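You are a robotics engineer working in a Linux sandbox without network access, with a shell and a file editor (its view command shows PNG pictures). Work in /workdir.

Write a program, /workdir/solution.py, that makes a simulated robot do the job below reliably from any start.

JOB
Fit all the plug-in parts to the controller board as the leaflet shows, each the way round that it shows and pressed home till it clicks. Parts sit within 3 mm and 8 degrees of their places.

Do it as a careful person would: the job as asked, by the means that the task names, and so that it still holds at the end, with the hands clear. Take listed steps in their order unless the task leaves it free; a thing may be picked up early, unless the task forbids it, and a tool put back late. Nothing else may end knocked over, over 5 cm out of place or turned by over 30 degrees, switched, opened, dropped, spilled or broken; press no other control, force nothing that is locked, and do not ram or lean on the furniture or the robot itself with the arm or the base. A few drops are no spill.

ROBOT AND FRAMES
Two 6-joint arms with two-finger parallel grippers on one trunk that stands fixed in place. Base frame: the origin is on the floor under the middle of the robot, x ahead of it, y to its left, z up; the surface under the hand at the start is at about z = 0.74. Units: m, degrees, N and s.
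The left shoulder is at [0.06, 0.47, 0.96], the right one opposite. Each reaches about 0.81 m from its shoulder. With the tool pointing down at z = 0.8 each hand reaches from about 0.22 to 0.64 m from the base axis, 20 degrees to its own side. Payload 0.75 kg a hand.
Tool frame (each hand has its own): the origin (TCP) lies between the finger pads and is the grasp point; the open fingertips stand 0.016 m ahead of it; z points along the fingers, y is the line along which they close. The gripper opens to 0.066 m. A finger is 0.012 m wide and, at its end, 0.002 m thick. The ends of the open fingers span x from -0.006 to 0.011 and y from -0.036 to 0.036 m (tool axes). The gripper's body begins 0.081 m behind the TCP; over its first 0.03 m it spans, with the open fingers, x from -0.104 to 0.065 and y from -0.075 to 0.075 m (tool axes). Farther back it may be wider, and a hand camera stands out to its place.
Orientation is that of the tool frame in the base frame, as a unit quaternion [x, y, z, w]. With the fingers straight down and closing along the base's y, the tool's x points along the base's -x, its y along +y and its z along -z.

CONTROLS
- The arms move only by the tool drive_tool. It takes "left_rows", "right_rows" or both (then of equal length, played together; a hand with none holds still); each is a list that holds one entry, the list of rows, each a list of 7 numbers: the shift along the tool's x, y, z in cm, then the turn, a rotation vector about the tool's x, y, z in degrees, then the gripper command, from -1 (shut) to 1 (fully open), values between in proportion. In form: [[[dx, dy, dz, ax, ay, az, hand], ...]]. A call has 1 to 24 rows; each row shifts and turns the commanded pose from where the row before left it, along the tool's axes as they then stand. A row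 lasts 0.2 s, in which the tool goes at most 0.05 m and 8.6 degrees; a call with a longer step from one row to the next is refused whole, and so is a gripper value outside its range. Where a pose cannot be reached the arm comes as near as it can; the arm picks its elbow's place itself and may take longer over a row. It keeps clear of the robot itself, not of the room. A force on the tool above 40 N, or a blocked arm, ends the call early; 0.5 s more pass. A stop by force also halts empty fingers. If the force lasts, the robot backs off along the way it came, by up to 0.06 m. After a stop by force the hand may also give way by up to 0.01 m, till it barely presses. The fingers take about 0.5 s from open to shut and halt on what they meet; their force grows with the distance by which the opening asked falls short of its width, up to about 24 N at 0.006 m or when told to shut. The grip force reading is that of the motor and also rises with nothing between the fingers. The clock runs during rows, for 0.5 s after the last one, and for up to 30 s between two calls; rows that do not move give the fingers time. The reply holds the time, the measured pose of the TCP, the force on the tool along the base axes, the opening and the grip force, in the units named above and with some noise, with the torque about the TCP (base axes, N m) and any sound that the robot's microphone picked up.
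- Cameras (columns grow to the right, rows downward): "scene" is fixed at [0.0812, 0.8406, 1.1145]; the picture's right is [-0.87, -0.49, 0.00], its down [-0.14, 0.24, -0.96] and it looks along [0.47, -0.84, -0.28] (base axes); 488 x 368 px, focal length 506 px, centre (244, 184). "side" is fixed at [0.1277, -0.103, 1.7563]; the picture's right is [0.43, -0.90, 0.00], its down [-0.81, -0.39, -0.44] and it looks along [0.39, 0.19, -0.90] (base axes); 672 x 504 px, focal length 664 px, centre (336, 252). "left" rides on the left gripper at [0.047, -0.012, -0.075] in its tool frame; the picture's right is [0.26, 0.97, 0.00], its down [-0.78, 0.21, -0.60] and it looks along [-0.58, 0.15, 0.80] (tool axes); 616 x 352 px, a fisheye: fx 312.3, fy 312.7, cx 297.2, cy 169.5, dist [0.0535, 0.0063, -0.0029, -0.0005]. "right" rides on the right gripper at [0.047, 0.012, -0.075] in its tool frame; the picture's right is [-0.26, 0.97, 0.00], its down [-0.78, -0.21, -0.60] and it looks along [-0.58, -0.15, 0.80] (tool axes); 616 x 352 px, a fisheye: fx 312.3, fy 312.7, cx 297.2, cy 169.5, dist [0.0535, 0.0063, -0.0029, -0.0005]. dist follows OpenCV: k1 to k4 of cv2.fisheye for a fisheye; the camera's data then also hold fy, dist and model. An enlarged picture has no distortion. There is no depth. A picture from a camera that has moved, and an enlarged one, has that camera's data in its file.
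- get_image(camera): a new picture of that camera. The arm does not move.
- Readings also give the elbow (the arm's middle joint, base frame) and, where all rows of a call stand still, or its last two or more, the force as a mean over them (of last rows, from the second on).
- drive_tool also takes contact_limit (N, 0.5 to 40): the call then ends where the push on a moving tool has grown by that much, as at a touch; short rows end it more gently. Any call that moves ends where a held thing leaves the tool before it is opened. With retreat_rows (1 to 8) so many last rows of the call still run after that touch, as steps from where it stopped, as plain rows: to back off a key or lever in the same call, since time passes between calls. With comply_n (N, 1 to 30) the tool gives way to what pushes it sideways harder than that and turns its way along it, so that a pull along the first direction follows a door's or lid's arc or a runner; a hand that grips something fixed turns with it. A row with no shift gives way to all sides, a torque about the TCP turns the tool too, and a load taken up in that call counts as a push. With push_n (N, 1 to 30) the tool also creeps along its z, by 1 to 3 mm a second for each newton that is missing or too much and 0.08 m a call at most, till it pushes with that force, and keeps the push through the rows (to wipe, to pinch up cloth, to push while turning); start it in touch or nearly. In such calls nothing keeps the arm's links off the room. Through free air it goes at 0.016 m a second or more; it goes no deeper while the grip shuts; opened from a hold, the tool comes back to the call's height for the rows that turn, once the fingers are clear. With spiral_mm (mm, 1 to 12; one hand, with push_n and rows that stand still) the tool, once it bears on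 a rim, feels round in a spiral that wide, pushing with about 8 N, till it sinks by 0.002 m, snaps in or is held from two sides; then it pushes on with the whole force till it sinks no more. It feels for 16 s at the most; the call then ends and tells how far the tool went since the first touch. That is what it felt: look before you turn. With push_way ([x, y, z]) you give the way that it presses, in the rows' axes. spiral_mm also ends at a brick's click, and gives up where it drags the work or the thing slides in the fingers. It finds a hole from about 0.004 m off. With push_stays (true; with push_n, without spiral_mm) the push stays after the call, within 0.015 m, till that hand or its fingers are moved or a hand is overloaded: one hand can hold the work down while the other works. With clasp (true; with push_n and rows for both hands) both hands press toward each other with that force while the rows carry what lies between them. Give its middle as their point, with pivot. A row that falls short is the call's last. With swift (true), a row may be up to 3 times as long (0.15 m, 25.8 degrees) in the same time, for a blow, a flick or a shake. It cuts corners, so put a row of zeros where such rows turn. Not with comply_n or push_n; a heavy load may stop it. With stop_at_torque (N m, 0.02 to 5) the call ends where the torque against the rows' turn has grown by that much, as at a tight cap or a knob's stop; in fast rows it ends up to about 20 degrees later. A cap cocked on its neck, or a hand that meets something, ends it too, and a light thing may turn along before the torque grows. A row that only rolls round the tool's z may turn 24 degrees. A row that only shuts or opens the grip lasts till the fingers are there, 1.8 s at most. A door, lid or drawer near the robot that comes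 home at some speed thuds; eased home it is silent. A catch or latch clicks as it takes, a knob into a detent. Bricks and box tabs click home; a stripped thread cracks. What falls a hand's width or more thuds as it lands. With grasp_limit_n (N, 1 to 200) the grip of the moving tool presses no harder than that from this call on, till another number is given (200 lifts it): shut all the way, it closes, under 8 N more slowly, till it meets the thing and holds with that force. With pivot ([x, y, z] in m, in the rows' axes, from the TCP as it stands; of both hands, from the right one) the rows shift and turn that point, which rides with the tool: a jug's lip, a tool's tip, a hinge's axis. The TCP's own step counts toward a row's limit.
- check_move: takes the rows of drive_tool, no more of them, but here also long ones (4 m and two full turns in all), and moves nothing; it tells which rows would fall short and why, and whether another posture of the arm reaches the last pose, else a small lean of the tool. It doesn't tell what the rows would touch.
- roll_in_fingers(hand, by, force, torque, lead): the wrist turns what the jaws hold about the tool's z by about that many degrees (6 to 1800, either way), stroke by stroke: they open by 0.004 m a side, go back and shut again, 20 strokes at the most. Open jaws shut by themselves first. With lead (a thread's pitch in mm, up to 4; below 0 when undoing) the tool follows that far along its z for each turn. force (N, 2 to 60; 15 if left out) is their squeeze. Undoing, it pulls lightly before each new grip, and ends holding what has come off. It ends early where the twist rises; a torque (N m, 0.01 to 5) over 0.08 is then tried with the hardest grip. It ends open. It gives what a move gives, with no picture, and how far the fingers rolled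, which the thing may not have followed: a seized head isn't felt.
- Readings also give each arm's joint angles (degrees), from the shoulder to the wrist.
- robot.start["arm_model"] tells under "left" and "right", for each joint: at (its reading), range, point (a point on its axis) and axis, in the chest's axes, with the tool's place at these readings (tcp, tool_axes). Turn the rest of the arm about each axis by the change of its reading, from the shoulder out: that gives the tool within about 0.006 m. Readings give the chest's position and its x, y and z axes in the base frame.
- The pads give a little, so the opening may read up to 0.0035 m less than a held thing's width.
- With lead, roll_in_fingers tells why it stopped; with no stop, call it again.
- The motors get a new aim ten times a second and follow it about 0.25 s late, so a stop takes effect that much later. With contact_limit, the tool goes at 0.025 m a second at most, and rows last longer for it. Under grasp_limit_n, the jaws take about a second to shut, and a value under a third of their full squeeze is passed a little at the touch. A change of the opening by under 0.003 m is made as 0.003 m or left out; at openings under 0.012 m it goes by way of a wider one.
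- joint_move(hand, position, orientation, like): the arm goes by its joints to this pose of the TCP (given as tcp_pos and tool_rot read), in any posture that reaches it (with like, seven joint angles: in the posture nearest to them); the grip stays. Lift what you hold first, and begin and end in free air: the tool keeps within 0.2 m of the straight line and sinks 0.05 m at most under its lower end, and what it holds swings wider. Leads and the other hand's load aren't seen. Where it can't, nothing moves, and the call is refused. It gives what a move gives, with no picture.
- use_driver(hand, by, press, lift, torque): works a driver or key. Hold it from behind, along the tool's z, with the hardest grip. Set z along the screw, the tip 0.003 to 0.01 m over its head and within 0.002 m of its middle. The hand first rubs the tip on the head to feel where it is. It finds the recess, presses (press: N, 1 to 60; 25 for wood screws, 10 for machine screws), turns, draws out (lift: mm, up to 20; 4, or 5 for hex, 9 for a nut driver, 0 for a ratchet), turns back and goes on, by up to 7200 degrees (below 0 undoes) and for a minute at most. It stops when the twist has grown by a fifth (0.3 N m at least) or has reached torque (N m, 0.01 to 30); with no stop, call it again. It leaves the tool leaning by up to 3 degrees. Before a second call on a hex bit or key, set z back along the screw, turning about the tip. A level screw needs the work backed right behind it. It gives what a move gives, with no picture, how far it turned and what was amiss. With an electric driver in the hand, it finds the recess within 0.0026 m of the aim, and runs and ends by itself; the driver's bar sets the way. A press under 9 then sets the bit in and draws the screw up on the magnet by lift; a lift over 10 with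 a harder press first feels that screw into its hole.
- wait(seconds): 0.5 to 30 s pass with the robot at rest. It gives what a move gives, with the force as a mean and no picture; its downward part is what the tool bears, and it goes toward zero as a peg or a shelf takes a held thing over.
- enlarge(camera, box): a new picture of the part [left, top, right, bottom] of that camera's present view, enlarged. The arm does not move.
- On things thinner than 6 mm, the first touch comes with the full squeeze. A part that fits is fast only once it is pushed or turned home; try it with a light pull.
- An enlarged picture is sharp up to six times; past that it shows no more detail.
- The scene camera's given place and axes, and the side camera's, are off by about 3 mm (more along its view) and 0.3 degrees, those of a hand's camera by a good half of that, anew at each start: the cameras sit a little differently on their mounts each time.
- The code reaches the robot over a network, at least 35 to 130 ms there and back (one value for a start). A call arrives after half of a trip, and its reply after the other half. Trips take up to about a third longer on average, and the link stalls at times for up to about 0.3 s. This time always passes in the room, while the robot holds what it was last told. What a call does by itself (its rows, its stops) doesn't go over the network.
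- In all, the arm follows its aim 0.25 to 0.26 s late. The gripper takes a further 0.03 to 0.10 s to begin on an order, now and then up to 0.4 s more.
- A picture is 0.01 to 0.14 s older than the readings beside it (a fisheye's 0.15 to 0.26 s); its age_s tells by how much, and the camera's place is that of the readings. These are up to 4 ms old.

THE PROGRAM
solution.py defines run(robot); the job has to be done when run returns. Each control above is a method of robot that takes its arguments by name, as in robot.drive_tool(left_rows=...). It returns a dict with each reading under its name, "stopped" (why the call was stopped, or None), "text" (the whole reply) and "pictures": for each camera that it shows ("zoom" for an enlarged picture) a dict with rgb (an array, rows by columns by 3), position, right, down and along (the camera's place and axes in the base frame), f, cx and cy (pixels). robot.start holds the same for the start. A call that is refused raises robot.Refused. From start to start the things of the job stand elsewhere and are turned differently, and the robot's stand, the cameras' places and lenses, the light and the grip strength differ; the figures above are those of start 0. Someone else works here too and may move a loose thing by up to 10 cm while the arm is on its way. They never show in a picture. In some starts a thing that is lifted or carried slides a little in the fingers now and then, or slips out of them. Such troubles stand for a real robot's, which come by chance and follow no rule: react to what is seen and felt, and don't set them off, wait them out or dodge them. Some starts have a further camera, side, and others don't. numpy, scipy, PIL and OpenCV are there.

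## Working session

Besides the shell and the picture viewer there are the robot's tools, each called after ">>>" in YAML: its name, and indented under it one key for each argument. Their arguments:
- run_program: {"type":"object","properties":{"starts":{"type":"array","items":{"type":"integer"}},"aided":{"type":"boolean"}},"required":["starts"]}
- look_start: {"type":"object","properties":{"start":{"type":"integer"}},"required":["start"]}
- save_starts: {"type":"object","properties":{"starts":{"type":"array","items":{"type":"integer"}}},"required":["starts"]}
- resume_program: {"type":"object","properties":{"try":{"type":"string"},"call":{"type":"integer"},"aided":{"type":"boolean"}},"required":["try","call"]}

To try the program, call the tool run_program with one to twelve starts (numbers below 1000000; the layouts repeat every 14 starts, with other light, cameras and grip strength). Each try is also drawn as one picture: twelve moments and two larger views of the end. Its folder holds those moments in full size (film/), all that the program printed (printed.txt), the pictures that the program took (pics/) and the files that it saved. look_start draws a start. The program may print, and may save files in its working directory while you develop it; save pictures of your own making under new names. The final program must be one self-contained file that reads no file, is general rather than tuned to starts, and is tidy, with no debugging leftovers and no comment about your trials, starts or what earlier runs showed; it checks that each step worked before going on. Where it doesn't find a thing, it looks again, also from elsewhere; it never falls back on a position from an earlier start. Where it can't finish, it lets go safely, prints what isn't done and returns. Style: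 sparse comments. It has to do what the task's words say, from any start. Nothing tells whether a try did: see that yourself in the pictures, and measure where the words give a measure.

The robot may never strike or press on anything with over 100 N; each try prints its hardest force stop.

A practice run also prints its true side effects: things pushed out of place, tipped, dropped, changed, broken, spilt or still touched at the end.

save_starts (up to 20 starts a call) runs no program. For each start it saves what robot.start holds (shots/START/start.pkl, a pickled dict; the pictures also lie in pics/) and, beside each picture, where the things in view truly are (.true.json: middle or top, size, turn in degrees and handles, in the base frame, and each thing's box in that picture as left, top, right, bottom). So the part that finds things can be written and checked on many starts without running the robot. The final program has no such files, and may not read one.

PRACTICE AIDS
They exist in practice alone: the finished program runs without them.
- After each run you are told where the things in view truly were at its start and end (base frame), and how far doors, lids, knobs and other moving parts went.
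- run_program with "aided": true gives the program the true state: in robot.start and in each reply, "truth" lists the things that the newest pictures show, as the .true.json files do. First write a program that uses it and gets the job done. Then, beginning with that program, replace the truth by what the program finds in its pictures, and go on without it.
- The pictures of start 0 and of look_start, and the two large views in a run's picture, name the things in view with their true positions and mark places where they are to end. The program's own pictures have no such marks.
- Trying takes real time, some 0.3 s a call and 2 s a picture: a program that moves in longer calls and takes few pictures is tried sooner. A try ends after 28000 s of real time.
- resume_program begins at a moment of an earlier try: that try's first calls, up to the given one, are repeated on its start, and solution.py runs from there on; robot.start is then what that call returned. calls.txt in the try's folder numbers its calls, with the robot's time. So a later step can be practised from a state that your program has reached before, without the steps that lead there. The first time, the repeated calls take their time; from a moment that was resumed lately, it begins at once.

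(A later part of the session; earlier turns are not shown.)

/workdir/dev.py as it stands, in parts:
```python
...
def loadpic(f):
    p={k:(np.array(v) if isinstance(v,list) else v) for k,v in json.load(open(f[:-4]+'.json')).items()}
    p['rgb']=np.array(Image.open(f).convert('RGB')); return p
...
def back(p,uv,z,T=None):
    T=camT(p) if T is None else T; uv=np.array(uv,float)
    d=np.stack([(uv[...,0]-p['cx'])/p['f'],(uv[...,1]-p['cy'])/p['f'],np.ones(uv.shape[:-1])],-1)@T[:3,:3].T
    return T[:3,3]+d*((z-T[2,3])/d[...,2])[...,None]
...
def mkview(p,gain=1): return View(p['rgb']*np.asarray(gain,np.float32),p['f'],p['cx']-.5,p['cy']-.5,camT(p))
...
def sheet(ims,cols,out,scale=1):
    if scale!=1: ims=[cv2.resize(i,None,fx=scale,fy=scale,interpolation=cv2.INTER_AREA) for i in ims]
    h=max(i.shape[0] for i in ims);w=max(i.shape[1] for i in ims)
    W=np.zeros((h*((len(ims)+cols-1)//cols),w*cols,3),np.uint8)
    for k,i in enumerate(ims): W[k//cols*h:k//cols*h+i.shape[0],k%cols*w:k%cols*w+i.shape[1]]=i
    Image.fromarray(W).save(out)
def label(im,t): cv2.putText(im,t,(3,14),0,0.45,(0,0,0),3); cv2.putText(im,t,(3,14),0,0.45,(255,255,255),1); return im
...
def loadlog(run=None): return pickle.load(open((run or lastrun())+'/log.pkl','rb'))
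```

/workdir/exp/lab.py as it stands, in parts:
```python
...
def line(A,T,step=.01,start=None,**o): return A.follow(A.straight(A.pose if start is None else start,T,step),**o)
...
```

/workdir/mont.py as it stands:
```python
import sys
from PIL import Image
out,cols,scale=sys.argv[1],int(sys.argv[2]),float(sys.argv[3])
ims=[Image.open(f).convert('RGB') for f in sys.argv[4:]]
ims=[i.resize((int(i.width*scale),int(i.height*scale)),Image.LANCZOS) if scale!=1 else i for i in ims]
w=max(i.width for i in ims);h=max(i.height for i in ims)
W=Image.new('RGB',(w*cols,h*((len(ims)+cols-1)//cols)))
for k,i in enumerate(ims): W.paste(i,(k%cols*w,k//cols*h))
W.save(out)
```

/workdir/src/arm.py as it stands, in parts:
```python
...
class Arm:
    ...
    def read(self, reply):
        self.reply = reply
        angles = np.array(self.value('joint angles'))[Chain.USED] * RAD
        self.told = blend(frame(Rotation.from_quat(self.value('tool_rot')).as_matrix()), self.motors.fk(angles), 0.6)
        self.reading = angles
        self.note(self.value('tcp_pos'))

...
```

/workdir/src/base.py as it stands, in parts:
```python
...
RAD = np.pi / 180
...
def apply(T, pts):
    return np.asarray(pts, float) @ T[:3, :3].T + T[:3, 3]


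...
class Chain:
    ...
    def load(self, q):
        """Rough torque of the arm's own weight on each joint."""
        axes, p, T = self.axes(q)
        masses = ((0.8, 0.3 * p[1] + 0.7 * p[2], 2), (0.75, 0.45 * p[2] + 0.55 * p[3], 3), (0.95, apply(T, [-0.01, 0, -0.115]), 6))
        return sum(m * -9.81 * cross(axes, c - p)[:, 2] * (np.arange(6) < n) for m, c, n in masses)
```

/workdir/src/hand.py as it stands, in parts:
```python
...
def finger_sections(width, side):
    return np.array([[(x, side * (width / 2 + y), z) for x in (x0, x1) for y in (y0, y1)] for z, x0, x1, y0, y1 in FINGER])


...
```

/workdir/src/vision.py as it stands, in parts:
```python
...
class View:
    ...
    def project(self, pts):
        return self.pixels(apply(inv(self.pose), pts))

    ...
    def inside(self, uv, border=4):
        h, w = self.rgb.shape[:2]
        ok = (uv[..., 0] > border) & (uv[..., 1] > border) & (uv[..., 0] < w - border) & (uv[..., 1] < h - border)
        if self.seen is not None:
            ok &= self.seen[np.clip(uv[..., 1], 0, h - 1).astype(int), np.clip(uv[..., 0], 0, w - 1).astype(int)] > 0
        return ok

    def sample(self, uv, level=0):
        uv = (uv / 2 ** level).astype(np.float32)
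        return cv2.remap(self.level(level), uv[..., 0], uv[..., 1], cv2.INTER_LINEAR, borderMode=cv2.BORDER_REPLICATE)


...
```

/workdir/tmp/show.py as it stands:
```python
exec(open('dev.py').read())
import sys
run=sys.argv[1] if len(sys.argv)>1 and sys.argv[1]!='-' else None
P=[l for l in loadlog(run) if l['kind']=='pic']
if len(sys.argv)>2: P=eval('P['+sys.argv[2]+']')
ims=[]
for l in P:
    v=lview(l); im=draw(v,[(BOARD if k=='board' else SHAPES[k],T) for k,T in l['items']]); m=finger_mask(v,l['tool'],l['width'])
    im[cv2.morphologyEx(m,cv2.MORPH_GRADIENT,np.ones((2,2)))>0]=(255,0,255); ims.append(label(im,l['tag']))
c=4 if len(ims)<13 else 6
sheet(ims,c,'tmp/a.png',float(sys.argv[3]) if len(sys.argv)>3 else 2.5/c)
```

>>> run_program:
  starts: [0]
  aided: true

```text
start 0: the program ran to its end; ended at 94 s after 66 calls; force stops 1, the hardest at 53 N; side effects: none; picture: runs/021_start0/film.png
truly, at the start (base frame, m): controller board middle [0.559, 0.03, 0.772], turned -90.0 degrees; red driver module middle [0.631, 0.382, 0.759], turned 159.0 degrees; heat sink middle [0.547, 0.268, 0.76], turned 129.0 degrees; green terminal plug middle [0.445, 0.16, 0.758], turned -56.0 degrees; purple driver module middle [0.617, 0.273, 0.759], turned 42.0 degrees; heat sink middle [0.673, 0.327, 0.76], turned 122.0 degrees; green terminal plug middle [0.424, 0.044, 0.758], turned 131.0 degrees; blue driver module middle [0.513, 0.221, 0.759], turned -23.0 degrees; heat sink middle [0.611, 0.216, 0.76], turned 135.0 degrees; green terminal plug middle [0.442, 0.112, 0.758], turned 76.0 degrees; yellow driver module middle [0.673, 0.24, 0.759], turned 44.0 degrees; heat sink middle [0.643, 0.169, 0.76], turned -150.0 degrees; green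 terminal plug middle [0.428, 0.276, 0.758], turned -90.0 degrees; teal processor module middle [0.614, -0.166, 0.759], turned 124.0 degrees; white regulator module middle [0.646, -0.303, 0.761], turned -125.0 degrees; orange relay middle [0.509, -0.191, 0.76], turned 132.0 degrees
truly, at the end (base frame, m): controller board middle [0.559, 0.03, 0.772], turned -90.0 degrees; red driver module middle [0.631, 0.382, 0.759], turned 159.0 degrees; heat sink middle [0.547, 0.268, 0.76], turned 129.0 degrees; green terminal plug middle [0.445, 0.16, 0.758], turned -56.0 degrees; purple driver module middle [0.617, 0.273, 0.759], turned 41.0 degrees; heat sink middle [0.673, 0.327, 0.76], turned 122.0 degrees; green terminal plug middle [0.424, 0.044, 0.758], turned 131.0 degrees; blue driver module middle [0.565, 0.03, 0.784], turned -89.0 degrees; heat sink middle [0.611, 0.216, 0.76], turned 135.0 degrees; green terminal plug middle [0.442, 0.112, 0.758], turned 76.0 degrees; yellow driver module middle [0.673, 0.24, 0.759], turned 44.0 degrees; heat sink middle [0.643, 0.169, 0.76], turned -150.0 degrees; green terminal plug middle [0.428, 0.276, 0.758], turned -90.0 degrees; teal processor module middle [0.614, -0.167, 0.759], turned 124.0 degrees; white regulator module middle [0.646, -0.303, 0.761], turned -125.0 degrees; orange relay middle [0.509, -0.191, 0.76], turned 132.0 degrees
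cal [0.58 0.53 0.53 0.49 0.57 0.55] [ 0.2  -0.01  0.02 -1.65  0.81 -0.98]
blue driver q 0.60 [-0.23  0.16 -0.34] [ 0.03 -0.    1.  ]
at [ 1.13  0.69  0.75  0.19 -0.09  0.15]
lifted q 0.47 slid [-0.51  0.04 -0.79] [-2.1  -0.23  0.93] w 0.0224
held q 0.40 slid [ 0.02 -0.08  0.26] [0.1  0.18 0.06] w 0.0224
down q 0.37 slid [0.18 0.02 0.12] [ 1.19 -0.35 -0.53] w 0.0224
Traceback (most recent call last):
  File "solution.py", line 853, in run
    try: main(robot)
         ~~~~^^^^^^^
  File "solution.py", line 941, in main
    k2='heat sink'; c=[t['centre'] for t in robot.start['truth'] if 'heatsink' in t['name']]; c=np.array(min(c,key=lambda p:p[0]))
                                                                                                         ~~~^^^^^^^^^^^^^^^^^^^^^
ValueError: min() iterable argument is empty
```

```bash
cd /workdir && cut -c1-260 $(ls -d runs/* | tail -1)/out.txt; python3 tmp/show.py
```

```text
  (-1.9 -0.5 7.5 2)(-0.1 1.1 6.3 5)(-0.0 1.2 6.0 10)(-0.0 1.2 6.1 9)(-0.1 1.1 6.0 10)(-0.0 1.1 6.0 8)(-0.0 1.1 6.0 8)(0.0 0.3 6.3 -1)(-0.1 0.1 6.3 3)(0.0 0.1 6.2 5)(-0.1 0.7 5.4 8)(-0.1 0.4 5.4 7)
4  -0.1   0.5   5.3   0.4  -0.0   0.0 [-5.8, 4.6, 6.8] [] {'time': 68.3}
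8  -0.1   0.6   4.9   0.4   0.2  -0.2 [-1.9, -0.3, 13.9] [] {'time': 69.6}
12  -0.0   0.4   3.6   0.5   0.2  -0.3 [-1.2, 0.5, 14.7] [] {'time': 70.8}
16   0.3   0.6   2.4   0.4   0.3  -0.3 [-5.3, 4.1, 17.8] [] {'time': 72.1}
20   0.4   0.7   2.2   0.6   0.2  -0.6 [-2.9, -0.6, 24.2] [] {'time': 73.4}
24   0.5   0.8   2.2   0.6   0.3  -0.6 [-0.6, -0.5, 28.2] [] {'time': 74.7}
28   0.5   0.9   2.1   0.8   0.4  -0.7 [-3.0, -0.2, 30.4] [] {'time': 75.9}
down   0.4   0.7   1.7   1.2  -0.8  -0.9
check blue driver q 0.44   0.2  -1.5   3.9   0.4  -0.2  -0.7
poke 5  -1.5   1.7  -2.6   0.7   0.2  -0.2 [-3.9, 4.1, 7.2] [] {'time': 85.2}
poke 10  -1.3   1.6  -2.9   0.8   0.1  -0.0 [-5.1, 5.8, 13.5] [] {'time': 86.5}
poke 15  -1.2   1.5  -3.1   0.7  -0.0  -0.1 [-2.8, 1.8, 19.1] [] {'time': 87.7}
poke 20  -1.1   1.4  -3.2   0.8  -0.0  -0.2 [-2.4, 2.0, 23.5] [] {'time': 89.0}
poke 25  -0.9   1.4  -3.4   0.8  -0.1  -0.2 [-6.3, 4.8, 25.4] [] {'time': 90.2}
poke 30  -0.0   1.4  -4.1   0.8  -0.4  -0.4 [-1.1, 1.7, 31.2] ['heard: snap'] {'time': 91.5, 'heard': 'snap'}
poke 35   0.1   1.3  -4.2   0.9  -0.5  -0.6 [2.2, -4.4, 36.9] [] {'time': 92.7}
check blue driver q 0.33  -0.3  -1.6   0.5  -0.3   0.6   0.7
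```

View /workdir/tmp/a.png

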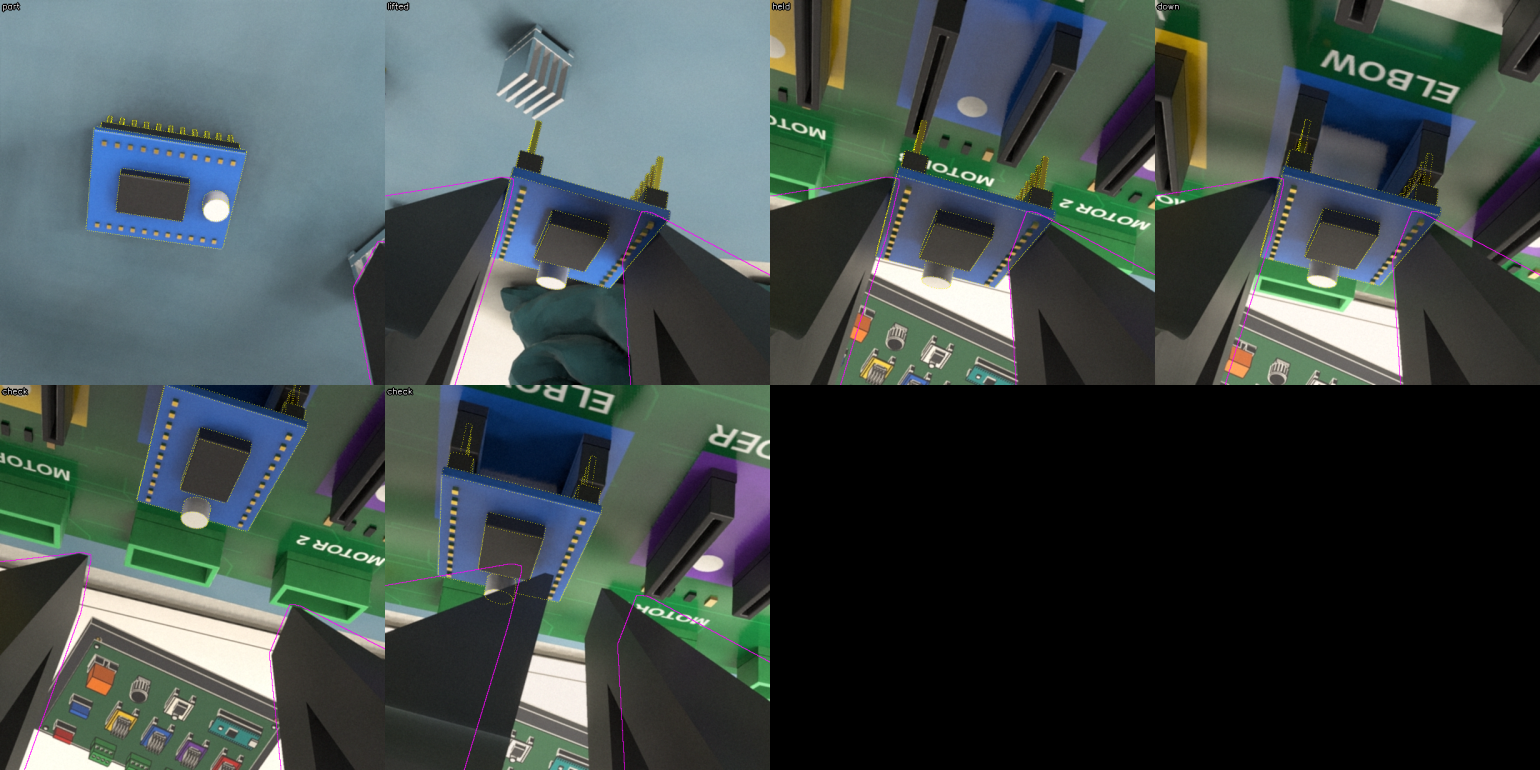

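```bash
cd /workdir && python3 - <<'E'
exec(open('dev.py').read())
L=[l for l in loadlog() if l['kind']=='move']
for l in L[-3:]:
    print(l['r']['stopped'],l['r']['left_ft_force'],l['r']['left_gripper_width'],(l['aims']-l['a0'])/RAD)
s=pickle.load(open('shots/0/start.pkl','rb'))
print([t['name'] for t in json.load(open('shots/0/pics/000_side.true.json'))] if isinstance(json.load(open('shots/0/pics/000_side.true.json')),list) else json.load(open('shots/0/pics/000_side.true.json')).keys())
E
```

```text
None [-1.1, 1.7, 31.2] 0.0 [[0.     0.3511 0.2293 0.1144 0.0258 0.    ]
 [0.     0.7022 0.4587 0.2288 0.0517 0.    ]
 [0.     0.7022 0.4587 0.2288 0.0517 0.    ]]
None [2.2, -4.4, 36.9] 0.0 [[0.     0.3511 0.2293 0.1144 0.0258 0.    ]
 [0.     0.7022 0.4587 0.2288 0.0517 0.    ]
 [0.     0.7022 0.4587 0.2288 0.0517 0.    ]]
stopped in row 2 (left hand): the force on the tool passed its limit at 53 N (the readings are from after the stop); the commanded pose is now the measured one [-2.9, 3.7, 1.6] 0.0201 [[ 0.0765 -7.2655 -3.6946 -2.0767  0.1289 -0.8541]
 [-0.2154 -7.9487 -4.0722 -1.4781  0.979  -1.4368]
 [-0.2409 -8.5851 -4.54   -0.8847  1.8736 -2.0255]
 [-0.2665 -9.1729 -5.1011 -0.2974  2.8142 -2.6195]
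 [-0.2665 -9.1729 -5.1011 -0.2974  2.8142 -2.6195]
 [-0.2665 -9.1729 -5.1011 -0.2974  2.8142 -2.6195]]
dict_keys(['time_s', 'things'])
```

```bash
cd /workdir
python3 - <<'E'
import glob,json
for f in sorted(glob.glob('/workdir/runs/006_start0/pics/*.json'))[:40]:
    j=json.load(open(f)); print(f[-18:],j.get('position'),round(j.get('f',0)))
E
cat exp/e3.py | head -20
```

```text
pics/000_left.json [0.3438, 0.2646, 1.0848] 312
ics/000_right.json [0.2992, -0.057, 1.1042] 312
ics/000_scene.json [0.0812, 0.8406, 1.1145] 506
pics/000_side.json [0.1277, -0.103, 1.7563] 664
pics/004_zoom.json [0.0812, 0.8406, 1.1145] 942
pics/005_zoom.json [0.0812, 0.8406, 1.1145] 2682
pics/007_zoom.json [0.0812, 0.8406, 1.1145] 942
pics/008_zoom.json [0.0812, 0.8406, 1.1145] 2682
pics/011_zoom.json [0.0812, 0.8406, 1.1145] 942
pics/012_zoom.json [0.0812, 0.8406, 1.1145] 2682
pics/014_zoom.json [0.0812, 0.8406, 1.1145] 942
pics/015_zoom.json [0.0812, 0.8406, 1.1145] 2682
pics/018_zoom.json [0.4362, 0.1556, 0.915] 591
pics/019_zoom.json [0.4362, 0.1556, 0.915] 1122
pics/021_zoom.json [0.4557, 0.1104, 0.8883] 591
pics/022_zoom.json [0.4557, 0.1104, 0.8883] 1122
pics/024_zoom.json [0.4721, 0.0833, 0.8807] 591
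pics/025_zoom.json [0.4721, 0.0833, 0.8807] 1122
pics/028_zoom.json [0.4063, 0.0316, 0.9004] 591
pics/029_zoom.json [0.4063, 0.0316, 0.9004] 1122
pics/031_zoom.json [0.3704, 0.1704, 0.8628] 591
pics/032_zoom.json [0.3704, 0.1704, 0.8628] 1122
pics/035_zoom.json [0.4299, 0.1692, 0.8721] 591
pics/036_zoom.json [0.4299, 0.1692, 0.8721] 1122
pics/040_zoom.json [0.4372, -0.0984, 0.9159] 591
pics/041_zoom.json [0.4372, -0.0984, 0.916] 1122
pics/043_zoom.json [0.4641, -0.0793, 0.8889] 591
pics/044_zoom.json [0.4641, -0.0793, 0.8889] 1122
pics/046_zoom.json [0.3943, -0.0381, 0.8902] 591
pics/047_zoom.json [0.3943, -0.0381, 0.8902] 1122
pics/050_zoom.json [0.3996, -0.1092, 0.8602] 591
pics/051_zoom.json [0.3996, -0.1092, 0.8602] 1122
def run(robot):
    L,R=DArm(robot,'left'),DArm(robot,'right')
    R.go(tool([0.35,-0.4,1.0],0,0))
    L.go(tool([0.50,0.17,0.85],-35,0),grip=-1,hold=2)
    L.line(tool([0.50,0.17,0.78],-35,0),hold=2); print(L.pose[:3,3],L.r['left_ft_force'])
    for y in (0.15,0.135,0.12,0.10,0.08):
        L.line(tool([0.50,y,0.78],-35,0),step=0.005,hold=2); print(L.pose[:3,3],L.r['left_mean force'])
    L.line(shifted(L.cmd,[0,0.03,0]))
    L.line(shifted(L.cmd,[0,0,0.1]))
```

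```bash
cd /workdir && P=runs/006_start0/pics; python3 mont.py tmp/a.png 4 0.62 $P/004_zoom.png $P/007_zoom.png $P/011_zoom.png $P/014_zoom.png; python3 -c "
from PIL import Image;print(Image.open('/workdir/tmp/a.png').size)"
```

```text
(1208, 228)
```

View /workdir/tmp/a.png

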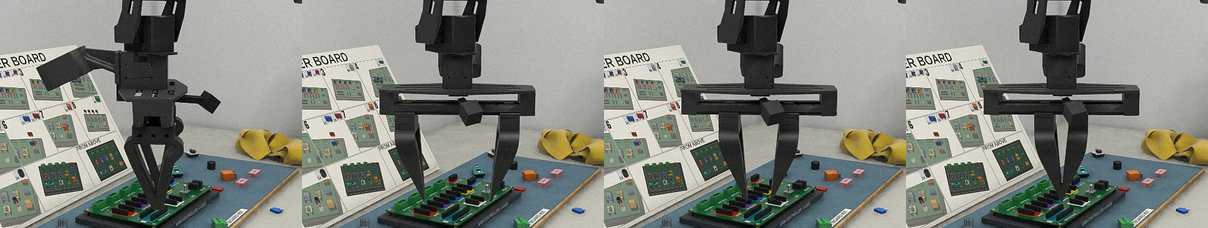

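```bash
cd /workdir && cat exp/e2.py; cat > tmp/g.py <<'E'
exec(open('dev.py').read())
L=loadlog('runs/006_start0'); 
print(type(L),len(L)); 
for l in L[:8]: print({k:(v if not hasattr(v,'shape') else v.shape) for k,v in l.items() if k!='r'} if isinstance(l,dict) else l)
E
python3 tmp/g.py | cut -c1-400
```

```text
def run(robot):
    t0=time.time()
    L,R=DArm(robot,'left'),DArm(robot,'right')
    for t in robot.start['truth'][1:]:
        if t['tilt']!=(90 if t['name'][:5] in('green','orang') else 0):
            A=L if t['centre'][1]>0 else R
            closeup(A,t['centre'],t['name'],((0,10),(25,30)))
    if abs(robot.start['truth'][0]['yaw']-133)<2: closeup(R,[0.5117,-0.3667,0.75],'knob',((0,5),(25,30)))
    save(); print(time.strftime('%X',time.gmtime(t0)),time.time()-t0)
<class 'list'> 44
{'kind': 'move', 'h': 'right', 'cmd': (4, 4), 'qc': (6,)}
{'kind': 'move', 'h': 'left', 'cmd': (4, 4), 'qc': (6,)}
{'kind': 'pic', 'h': 'left', 'cam': 'scene', 'tag': 'grip', 'pic': {'position': array([0.0812, 0.8406, 1.1145]), 'right': array([-0.8726, -0.4884,  0.    ]), 'down': array([-0.1353,  0.2417, -0.9609]), 'along': array([ 0.4693, -0.8385, -0.277 ]), 'f': 941.6, 'cx': 258.9, 'cy': 257.6, 'age_s': 0.099, 'rgb': array([[[170, 173, 167],
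        [184, 184, 180],
        [182, 184, 180],
        ...,
        [ 55,  54,  54],
        [ 55,  53,  54],
        [ 57,  57,  54]],

       [[184, 185, 183],
        [187, 186, 184],
        [183, 183, 182],
        ...,
        [ 60,  61,  58],
        [ 57,  57,  56],
        [ 51,  52,  51]],

       [[185, 186, 185],
        [183, 184, 184],
        [183, 183, 183],
        ...,
        [ 63,  63,  60],
        [ 60,  62,  57],
        [ 59,  60,  57]],

       ...,

       [[221, 217, 203],
        [220, 215, 203],
        [224, 223, 211],
        ...,
        [195, 195, 182],
        [197, 194, 184],
        [195, 192, 184]],

       [[213, 212, 199],
        [212, 212, 197],
        [219, 219, 206],
        ...,
        [189, 188, 177],
        [197, 195, 186],
        [194, 191, 184]],

       [[221, 218, 205],
        [222, 218, 207],
        [221, 220, 206],
        ...,
        [198, 197, 183],
        [200, 200, 185],
        [196, 196, 184]]], shape=(368, 488, 3), dtype=uint8)}, 'cmd': (4, 4), 'q': (6,), 'qc': (6,), 'pose': (4, 4), 'truth': [{'name': 'controller board', 'centre': [0.559, 0.03, 0.772], 'size': [0.23, 0.155, 0.041], 'yaw': -90.0, 'tilt': 0, 'foot_top_z': [0.752, 0.793]}, {'name': 'red driver module', 'centre': [0.631, 0.382, 0.759], 'size': [0.023, 0.03, 0.014], 'yaw': 159.0, 'tilt': 0, 'foot_to
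{'kind': 'pic', 'h': 'left', 'cam': 'scene', 'tag': 'tips', 'pic': {'position': array([0.0812, 0.8406, 1.1145]), 'right': array([-0.8726, -0.4884,  0.    ]), 'down': array([-0.1353,  0.2417, -0.9609]), 'along': array([ 0.4693, -0.8385, -0.277 ]), 'f': 2681.5, 'cx': 286.4, 'cy': 123.0, 'age_s': 0.095, 'rgb': array([[[218, 213, 199],
        [226, 221, 210],
        [226, 223, 215],
        ...,
        [176, 175, 164],
        [179, 175, 169],
        [180, 176, 168]],

       [[225, 222, 209],
        [227, 223, 213],
        [225, 224, 213],
        ...,
        [172, 171, 163],
        [175, 172, 165],
        [173, 170, 164]],

       [[223, 223, 208],
        [227, 226, 213],
        [230, 226, 215],
        ...,
        [174, 173, 164],
        [176, 174, 165],
        [173, 172, 164]],

       ...,

       [[ 22, 102,  50],
        [ 23, 104,  50],
        [ 28, 108,  55],
        ...,
        [ 73,  96, 108],
        [ 79, 100, 110],
        [ 77,  95, 106]],

       [[ 25, 103,  54],
        [ 25, 107,  56],
        [ 26, 107,  55],
        ...,
        [ 77,  99, 111],
        [ 80, 101, 113],
        [ 79, 101, 112]],

       [[ 19, 104,  51],
        [ 23, 106,  55],
        [ 23, 106,  51],
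        ...,
        [ 76,  96, 107],
        [ 78,  98, 111],
        [ 74,  97, 108]]], shape=(368, 488, 3), dtype=uint8)}, 'cmd': (4, 4), 'q': (6,), 'qc': (6,), 'pose': (4, 4), 'truth': [{'name': 'controller board', 'centre': [0.559, 0.03, 0.772], 'size': [0.23, 0.155, 0.041], 'yaw': -90.0, 'tilt': 0, 'foot_top_z': [0.752, 0.793]}, {'name': 'red driver module', 'centre': [0.631, 0.382, 0.759], 'size': [0.023, 0.03, 0.014], 'yaw': 159.0, 'tilt': 0, 'foot_to
{'kind': 'move', 'h': 'left', 'cmd': (4, 4), 'qc': (6,)}
{'kind': 'pic', 'h': 'left', 'cam': 'scene', 'tag': 'grip', 'pic': {'position': array([0.0812, 0.8406, 1.1145]), 'right': array([-0.8726, -0.4884,  0.    ]), 'down': array([-0.1353,  0.2417, -0.9609]), 'along': array([ 0.4693, -0.8385, -0.277 ]), 'f': 941.6, 'cx': 258.9, 'cy': 257.6, 'age_s': 0.122, 'rgb': array([[[188, 186, 186],
        [193, 192, 190],
        [190, 190, 190],
        ...,
        [ 60,  60,  57],
        [ 61,  59,  60],
        [ 57,  55,  57]],

       [[189, 189, 187],
        [188, 190, 189],
        [189, 189, 186],
        ...,
        [ 61,  59,  57],
        [ 60,  58,  57],
        [ 62,  61,  57]],

       [[187, 191, 187],
        [185, 189, 186],
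        [186, 186, 184],
        ...,
        [ 61,  58,  54],
        [ 60,  58,  56],
        [ 61,  61,  56]],

       ...,

       [[216, 211, 197],
        [219, 214, 201],
        [227, 224, 211],
        ...,
        [193, 193, 182],
        [191, 189, 179],
        [194, 193, 181]],

       [[217, 212, 198],
        [217, 213, 201],
        [226, 224, 211],
        ...,
        [194, 193, 184],
        [192, 190, 181],
        [197, 193, 185]],

       [[216, 216, 201],
        [216, 216, 202],
        [220, 217, 208],
        ...,
        [196, 194, 185],
        [195, 193, 183],
        [193, 191, 182]]], shape=(368, 488, 3), dtype=uint8)}, 'cmd': (4, 4), 'q': (6,), 'qc': (6,), 'pose': (4, 4), 'truth': [{'name': 'controller board', 'centre': [0.559, 0.03, 0.772], 'size': [0.23, 0.155, 0.041], 'yaw': -90.0, 'tilt': 0, 'foot_top_z': [0.752, 0.793]}, {'name': 'red driver module', 'centre': [0.631, 0.382, 0.759], 'size': [0.023, 0.03, 0.014], 'yaw': 159.0, 'tilt': 0, 'foot_to
{'kind': 'pic', 'h': 'left', 'cam': 'scene', 'tag': 'tips', 'pic': {'position': array([0.0812, 0.8406, 1.1145]), 'right': array([-0.8726, -0.4884,  0.    ]), 'down': array([-0.1353,  0.2417, -0.9609]), 'along': array([ 0.4693, -0.8385, -0.277 ]), 'f': 2681.5, 'cx': 286.4, 'cy': 123.0, 'age_s': 0.128, 'rgb': array([[[ 71,  70,  68],
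        [ 72,  71,  70],
        [ 80,  80,  75],
        ...,
        [ 67,  68,  67],
        [ 65,  67,  62],
        [ 59,  63,  60]],

       [[ 73,  73,  68],
        [ 73,  73,  73],
        [ 79,  79,  77],
        ...,
        [ 69,  70,  68],
        [ 67,  67,  66],
        [ 62,  62,  63]],

       [[ 71,  71,  71],
        [ 74,  70,  73],
        [ 76,  75,  75],
        ...,
        [ 78,  78,  75],
        [ 70,  73,  69],
        [ 65,  66,  67]],

       ...,

       [[ 11,  86,  40],
        [ 17,  92,  45],
        [ 21,  99,  50],
        ...,
        [ 72,  90, 105],
        [ 70,  90, 102],
        [ 65,  85,  95]],

       [[ 16,  93,  45],
        [ 18,  95,  48],
        [ 22,  98,  49],
        ...,
        [ 77,  96, 108],
        [ 72,  93, 102],
        [ 77,  96, 106]],

       [[ 19,  99,  48],
        [ 25, 101,  52],
        [ 27, 103,  53],
        ...,
        [ 71,  91, 100],
        [ 72,  90, 101],
        [ 78,  95, 106]]], shape=(368, 488, 3), dtype=uint8)}, 'cmd': (4, 4), 'q': (6,), 'qc': (6,), 'pose': (4, 4), 'truth': [{'name': 'controller board', 'centre': [0.559, 0.03, 0.772], 'size': [0.23, 0.155, 0.041], 'yaw': -90.0, 'tilt': 0, 'foot_top_z': [0.752, 0.793]}, {'name': 'red driver module', 'centre': [0.631, 0.382, 0.759], 'size': [0.023, 0.03, 0.014], 'yaw': 159.0, 'tilt': 0, 'foot_to
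{'kind': 'move', 'h': 'left', 'cmd': (4, 4), 'qc': (6,)}
```

```bash
cd /workdir && cat > tmp/g.py <<'E'
exec(open('dev.py').read())
L=[l for l in loadlog('runs/006_start0') if l['kind']=='pic' and l['tag']=='grip']
BOX=[(-20,20,-76,76,-103,-81),(36,62,-22,-2,-92,-68),(15,40,-16,-8,-92,-84),(-110,-62,-24,24,-152,-100),(-70,-20,-15,15,-150,-122),(-22,22,-24,24,-215,-100)]
ims=[]
for l in L[:2]:
    v=mkview(l['pic']); T=l['pose']; up=2
    im=cv2.resize(np.clip(v.rgb*1.6,0,255).astype(np.uint8),None,fx=up,fy=up,interpolation=cv2.INTER_CUBIC)
    tips=v.project(apply(T,[[.0035,0,.0162]]))[0]; print(tips*2)
    for b in BOX:
        c=np.array([(x,y,z) for x in b[:2] for y in b[2:4] for z in b[4:]])/1e3; uv=(v.project(apply(T,c))+.5)*up
        for i in range(8):
            for k in (1,2,4):
                if not i&k: cv2.line(im,tuple(uv[i].astype(int)),tuple(uv[i|k].astype(int)),(255,0,0),1)
    for s in (1,-1):
        uv=(v.project(apply(T,finger_sections(.066,s)))+.5)*up
        for j in range(4): cv2.polylines(im,[uv[:,j].astype(np.int32)],False,(0,255,0))
    ims.append(im[:680,80:780])
sheet(ims,2,'tmp/a.png')
E
python3 tmp/g.py
```

```text
[507.1515 640.8168]
[494.3616 644.9857]
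```

View /workdir/tmp/a.png

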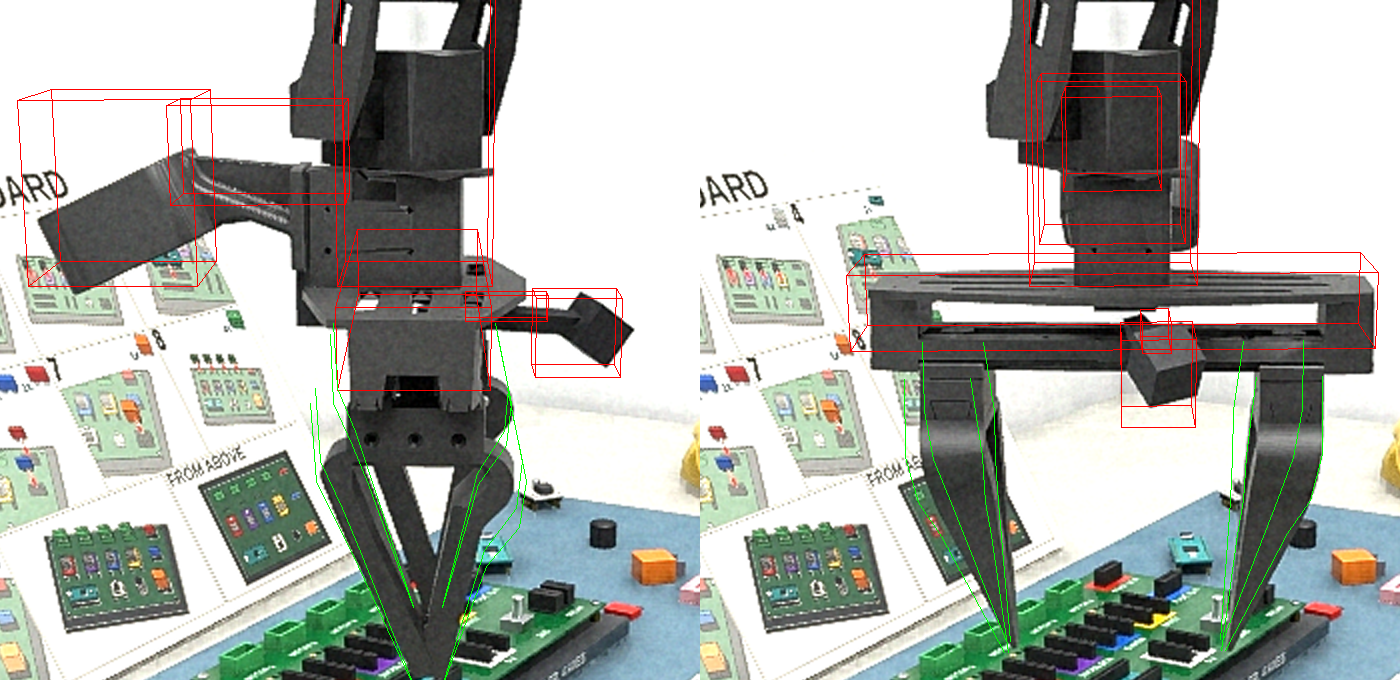

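```bash
cd /workdir && cat > tmp/o.py <<'E'
exec(open('dev.py').read())
ims=[]
xs=np.arange(.92,.14,-.002); ys=np.arange(.62,-.56,-.002); G=np.stack(list(np.meshgrid(xs,ys,indexing='ij'))+[np.full((len(xs),len(ys)),.745)],-1)
for s in (0,4,5,6,8,9,11,12,13):
    v=mkview(loadpic('shots/%d/pics/000_side.png'%s)); uv=v.project(G); im=(v.sample(uv)*v.inside(uv)[...,None]).astype(np.uint8)
    for x in (.7,.75): im[np.argmin(abs(xs-x)),::6]=(255,0,0)
    ims.append(label(im,str(s)))
sheet(ims,3,'tmp/a.png',.9)
E
python3 tmp/o.py
```

```text
(no output)
```

View /workdir/tmp/a.png

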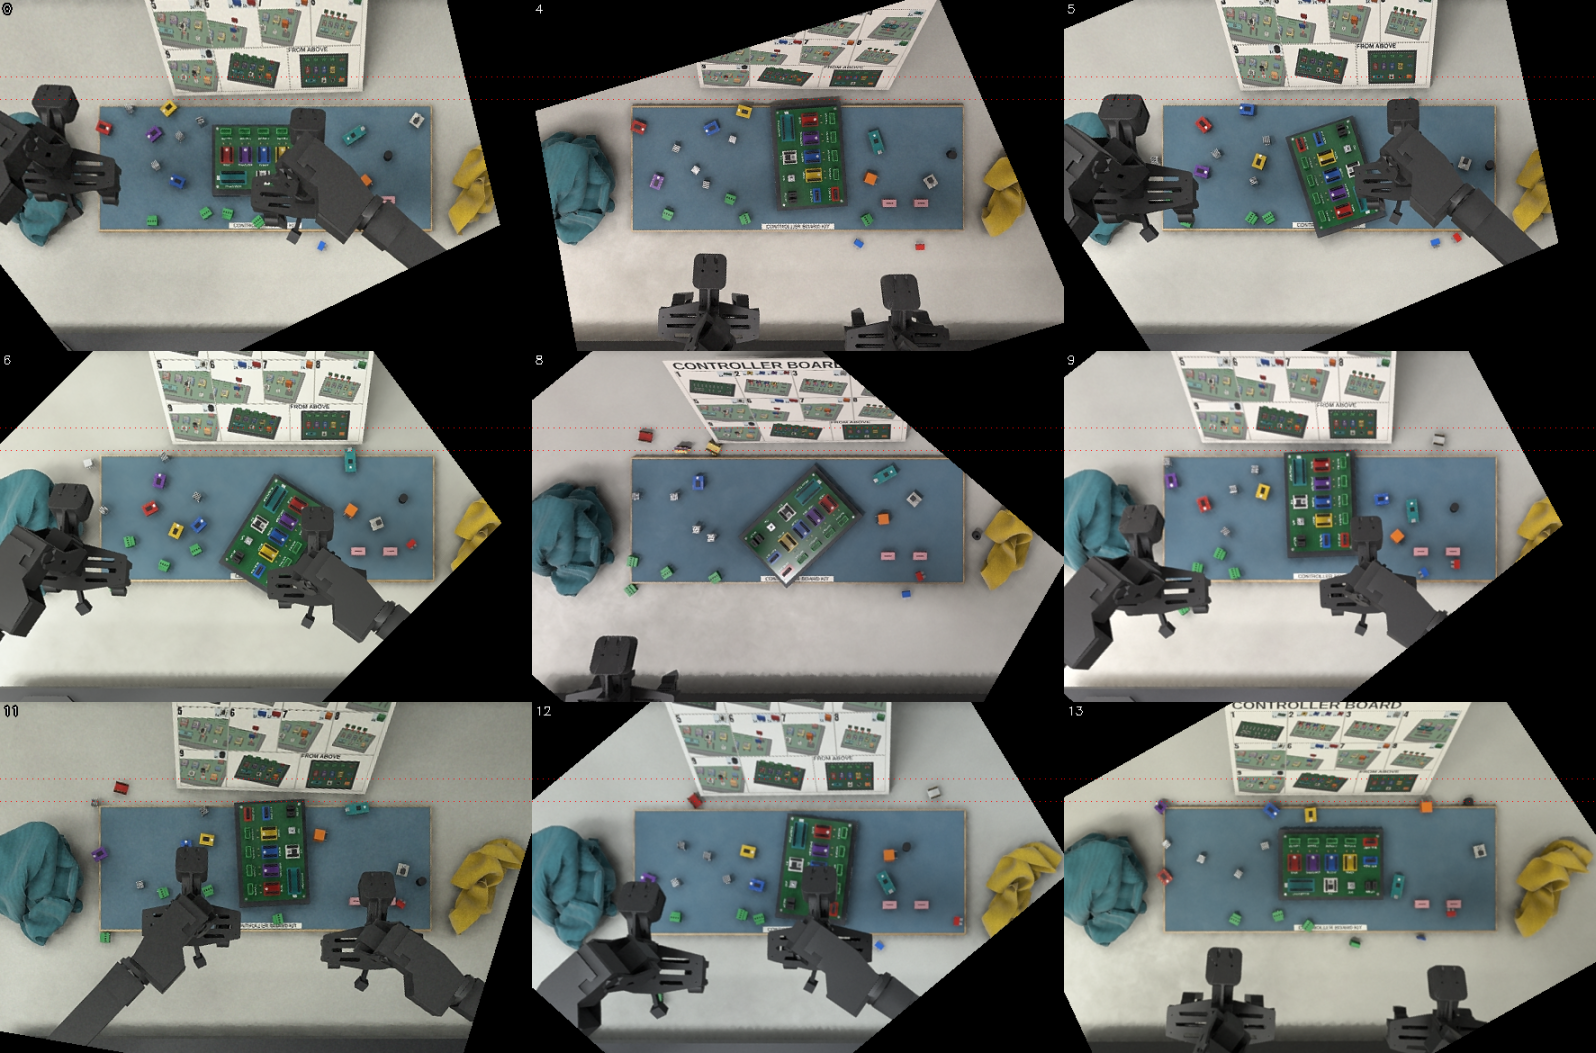

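```bash
cd /workdir && python3 - <<'E'
exec(open('dev.py').read())
# leaflet corners by triangulation (start 0: side + scene)
a=loadpic('shots/0/pics/000_side.png'); b=loadpic('shots/0/pics/000_scene.png')
for n,uv in (('foot R',(531,250)),('foot L',(307,158))): print(n,back(a,uv,.741))
for z in (.95,.98,1.0,1.02): print(z,back(a,(607,83),z))
s=pickle.load(open('shots/0/start.pkl','rb')); print(np.array(s['arm_model']['left']['range']),np.array(s['arm_model']['right']['range']).T); print({k:v for k,v in s['pictures']['left'].items() if k!='rgb'})
print(json.load(open('shots/8/pics/000_side.true.json'))['things'][1])
E
```

```text
foot R [ 0.7204 -0.1862  0.741 ]
foot L [0.7221 0.2418 0.741 ]
0.95 [ 0.9234 -0.1835  0.95  ]
0.98 [ 0.8938 -0.1805  0.98  ]
1.0 [ 0.8741 -0.1785  1.    ]
1.02 [ 0.8543 -0.1765  1.02  ]
[[-175.  175.]
 [-104.   70.]
 [   0.    0.]
 [   2.  178.]
 [-175.  175.]
 [-105.  126.]
 [-175.  175.]] [[-175. -104.    0.    2. -175. -105. -175.]
 [ 175.   70.    0.  178.  175.  126.  175.]]
{'position': array([0.3438, 0.2646, 1.0848]), 'right': array([-0.2554,  0.9668,  0.015 ]), 'down': array([0.7862, 0.1986, 0.5852]), 'along': array([ 0.5628,  0.1613, -0.8107]), 'f': 312.3, 'cx': 297.2, 'cy': 169.5, 'fy': 312.7, 'dist': array([ 0.0535,  0.0063, -0.0029, -0.0005]), 'model': 'fisheye', 'age_s': 0.244}
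{'name': 'red driver module', 'centre': [0.732, 0.37, 0.747], 'size': [0.023, 0.03, 0.014], 'yaw': -10.0, 'tilt': 177, 'foot_top_z': [0.739, 0.755], 'box': [532, 250, 553, 269]}
```

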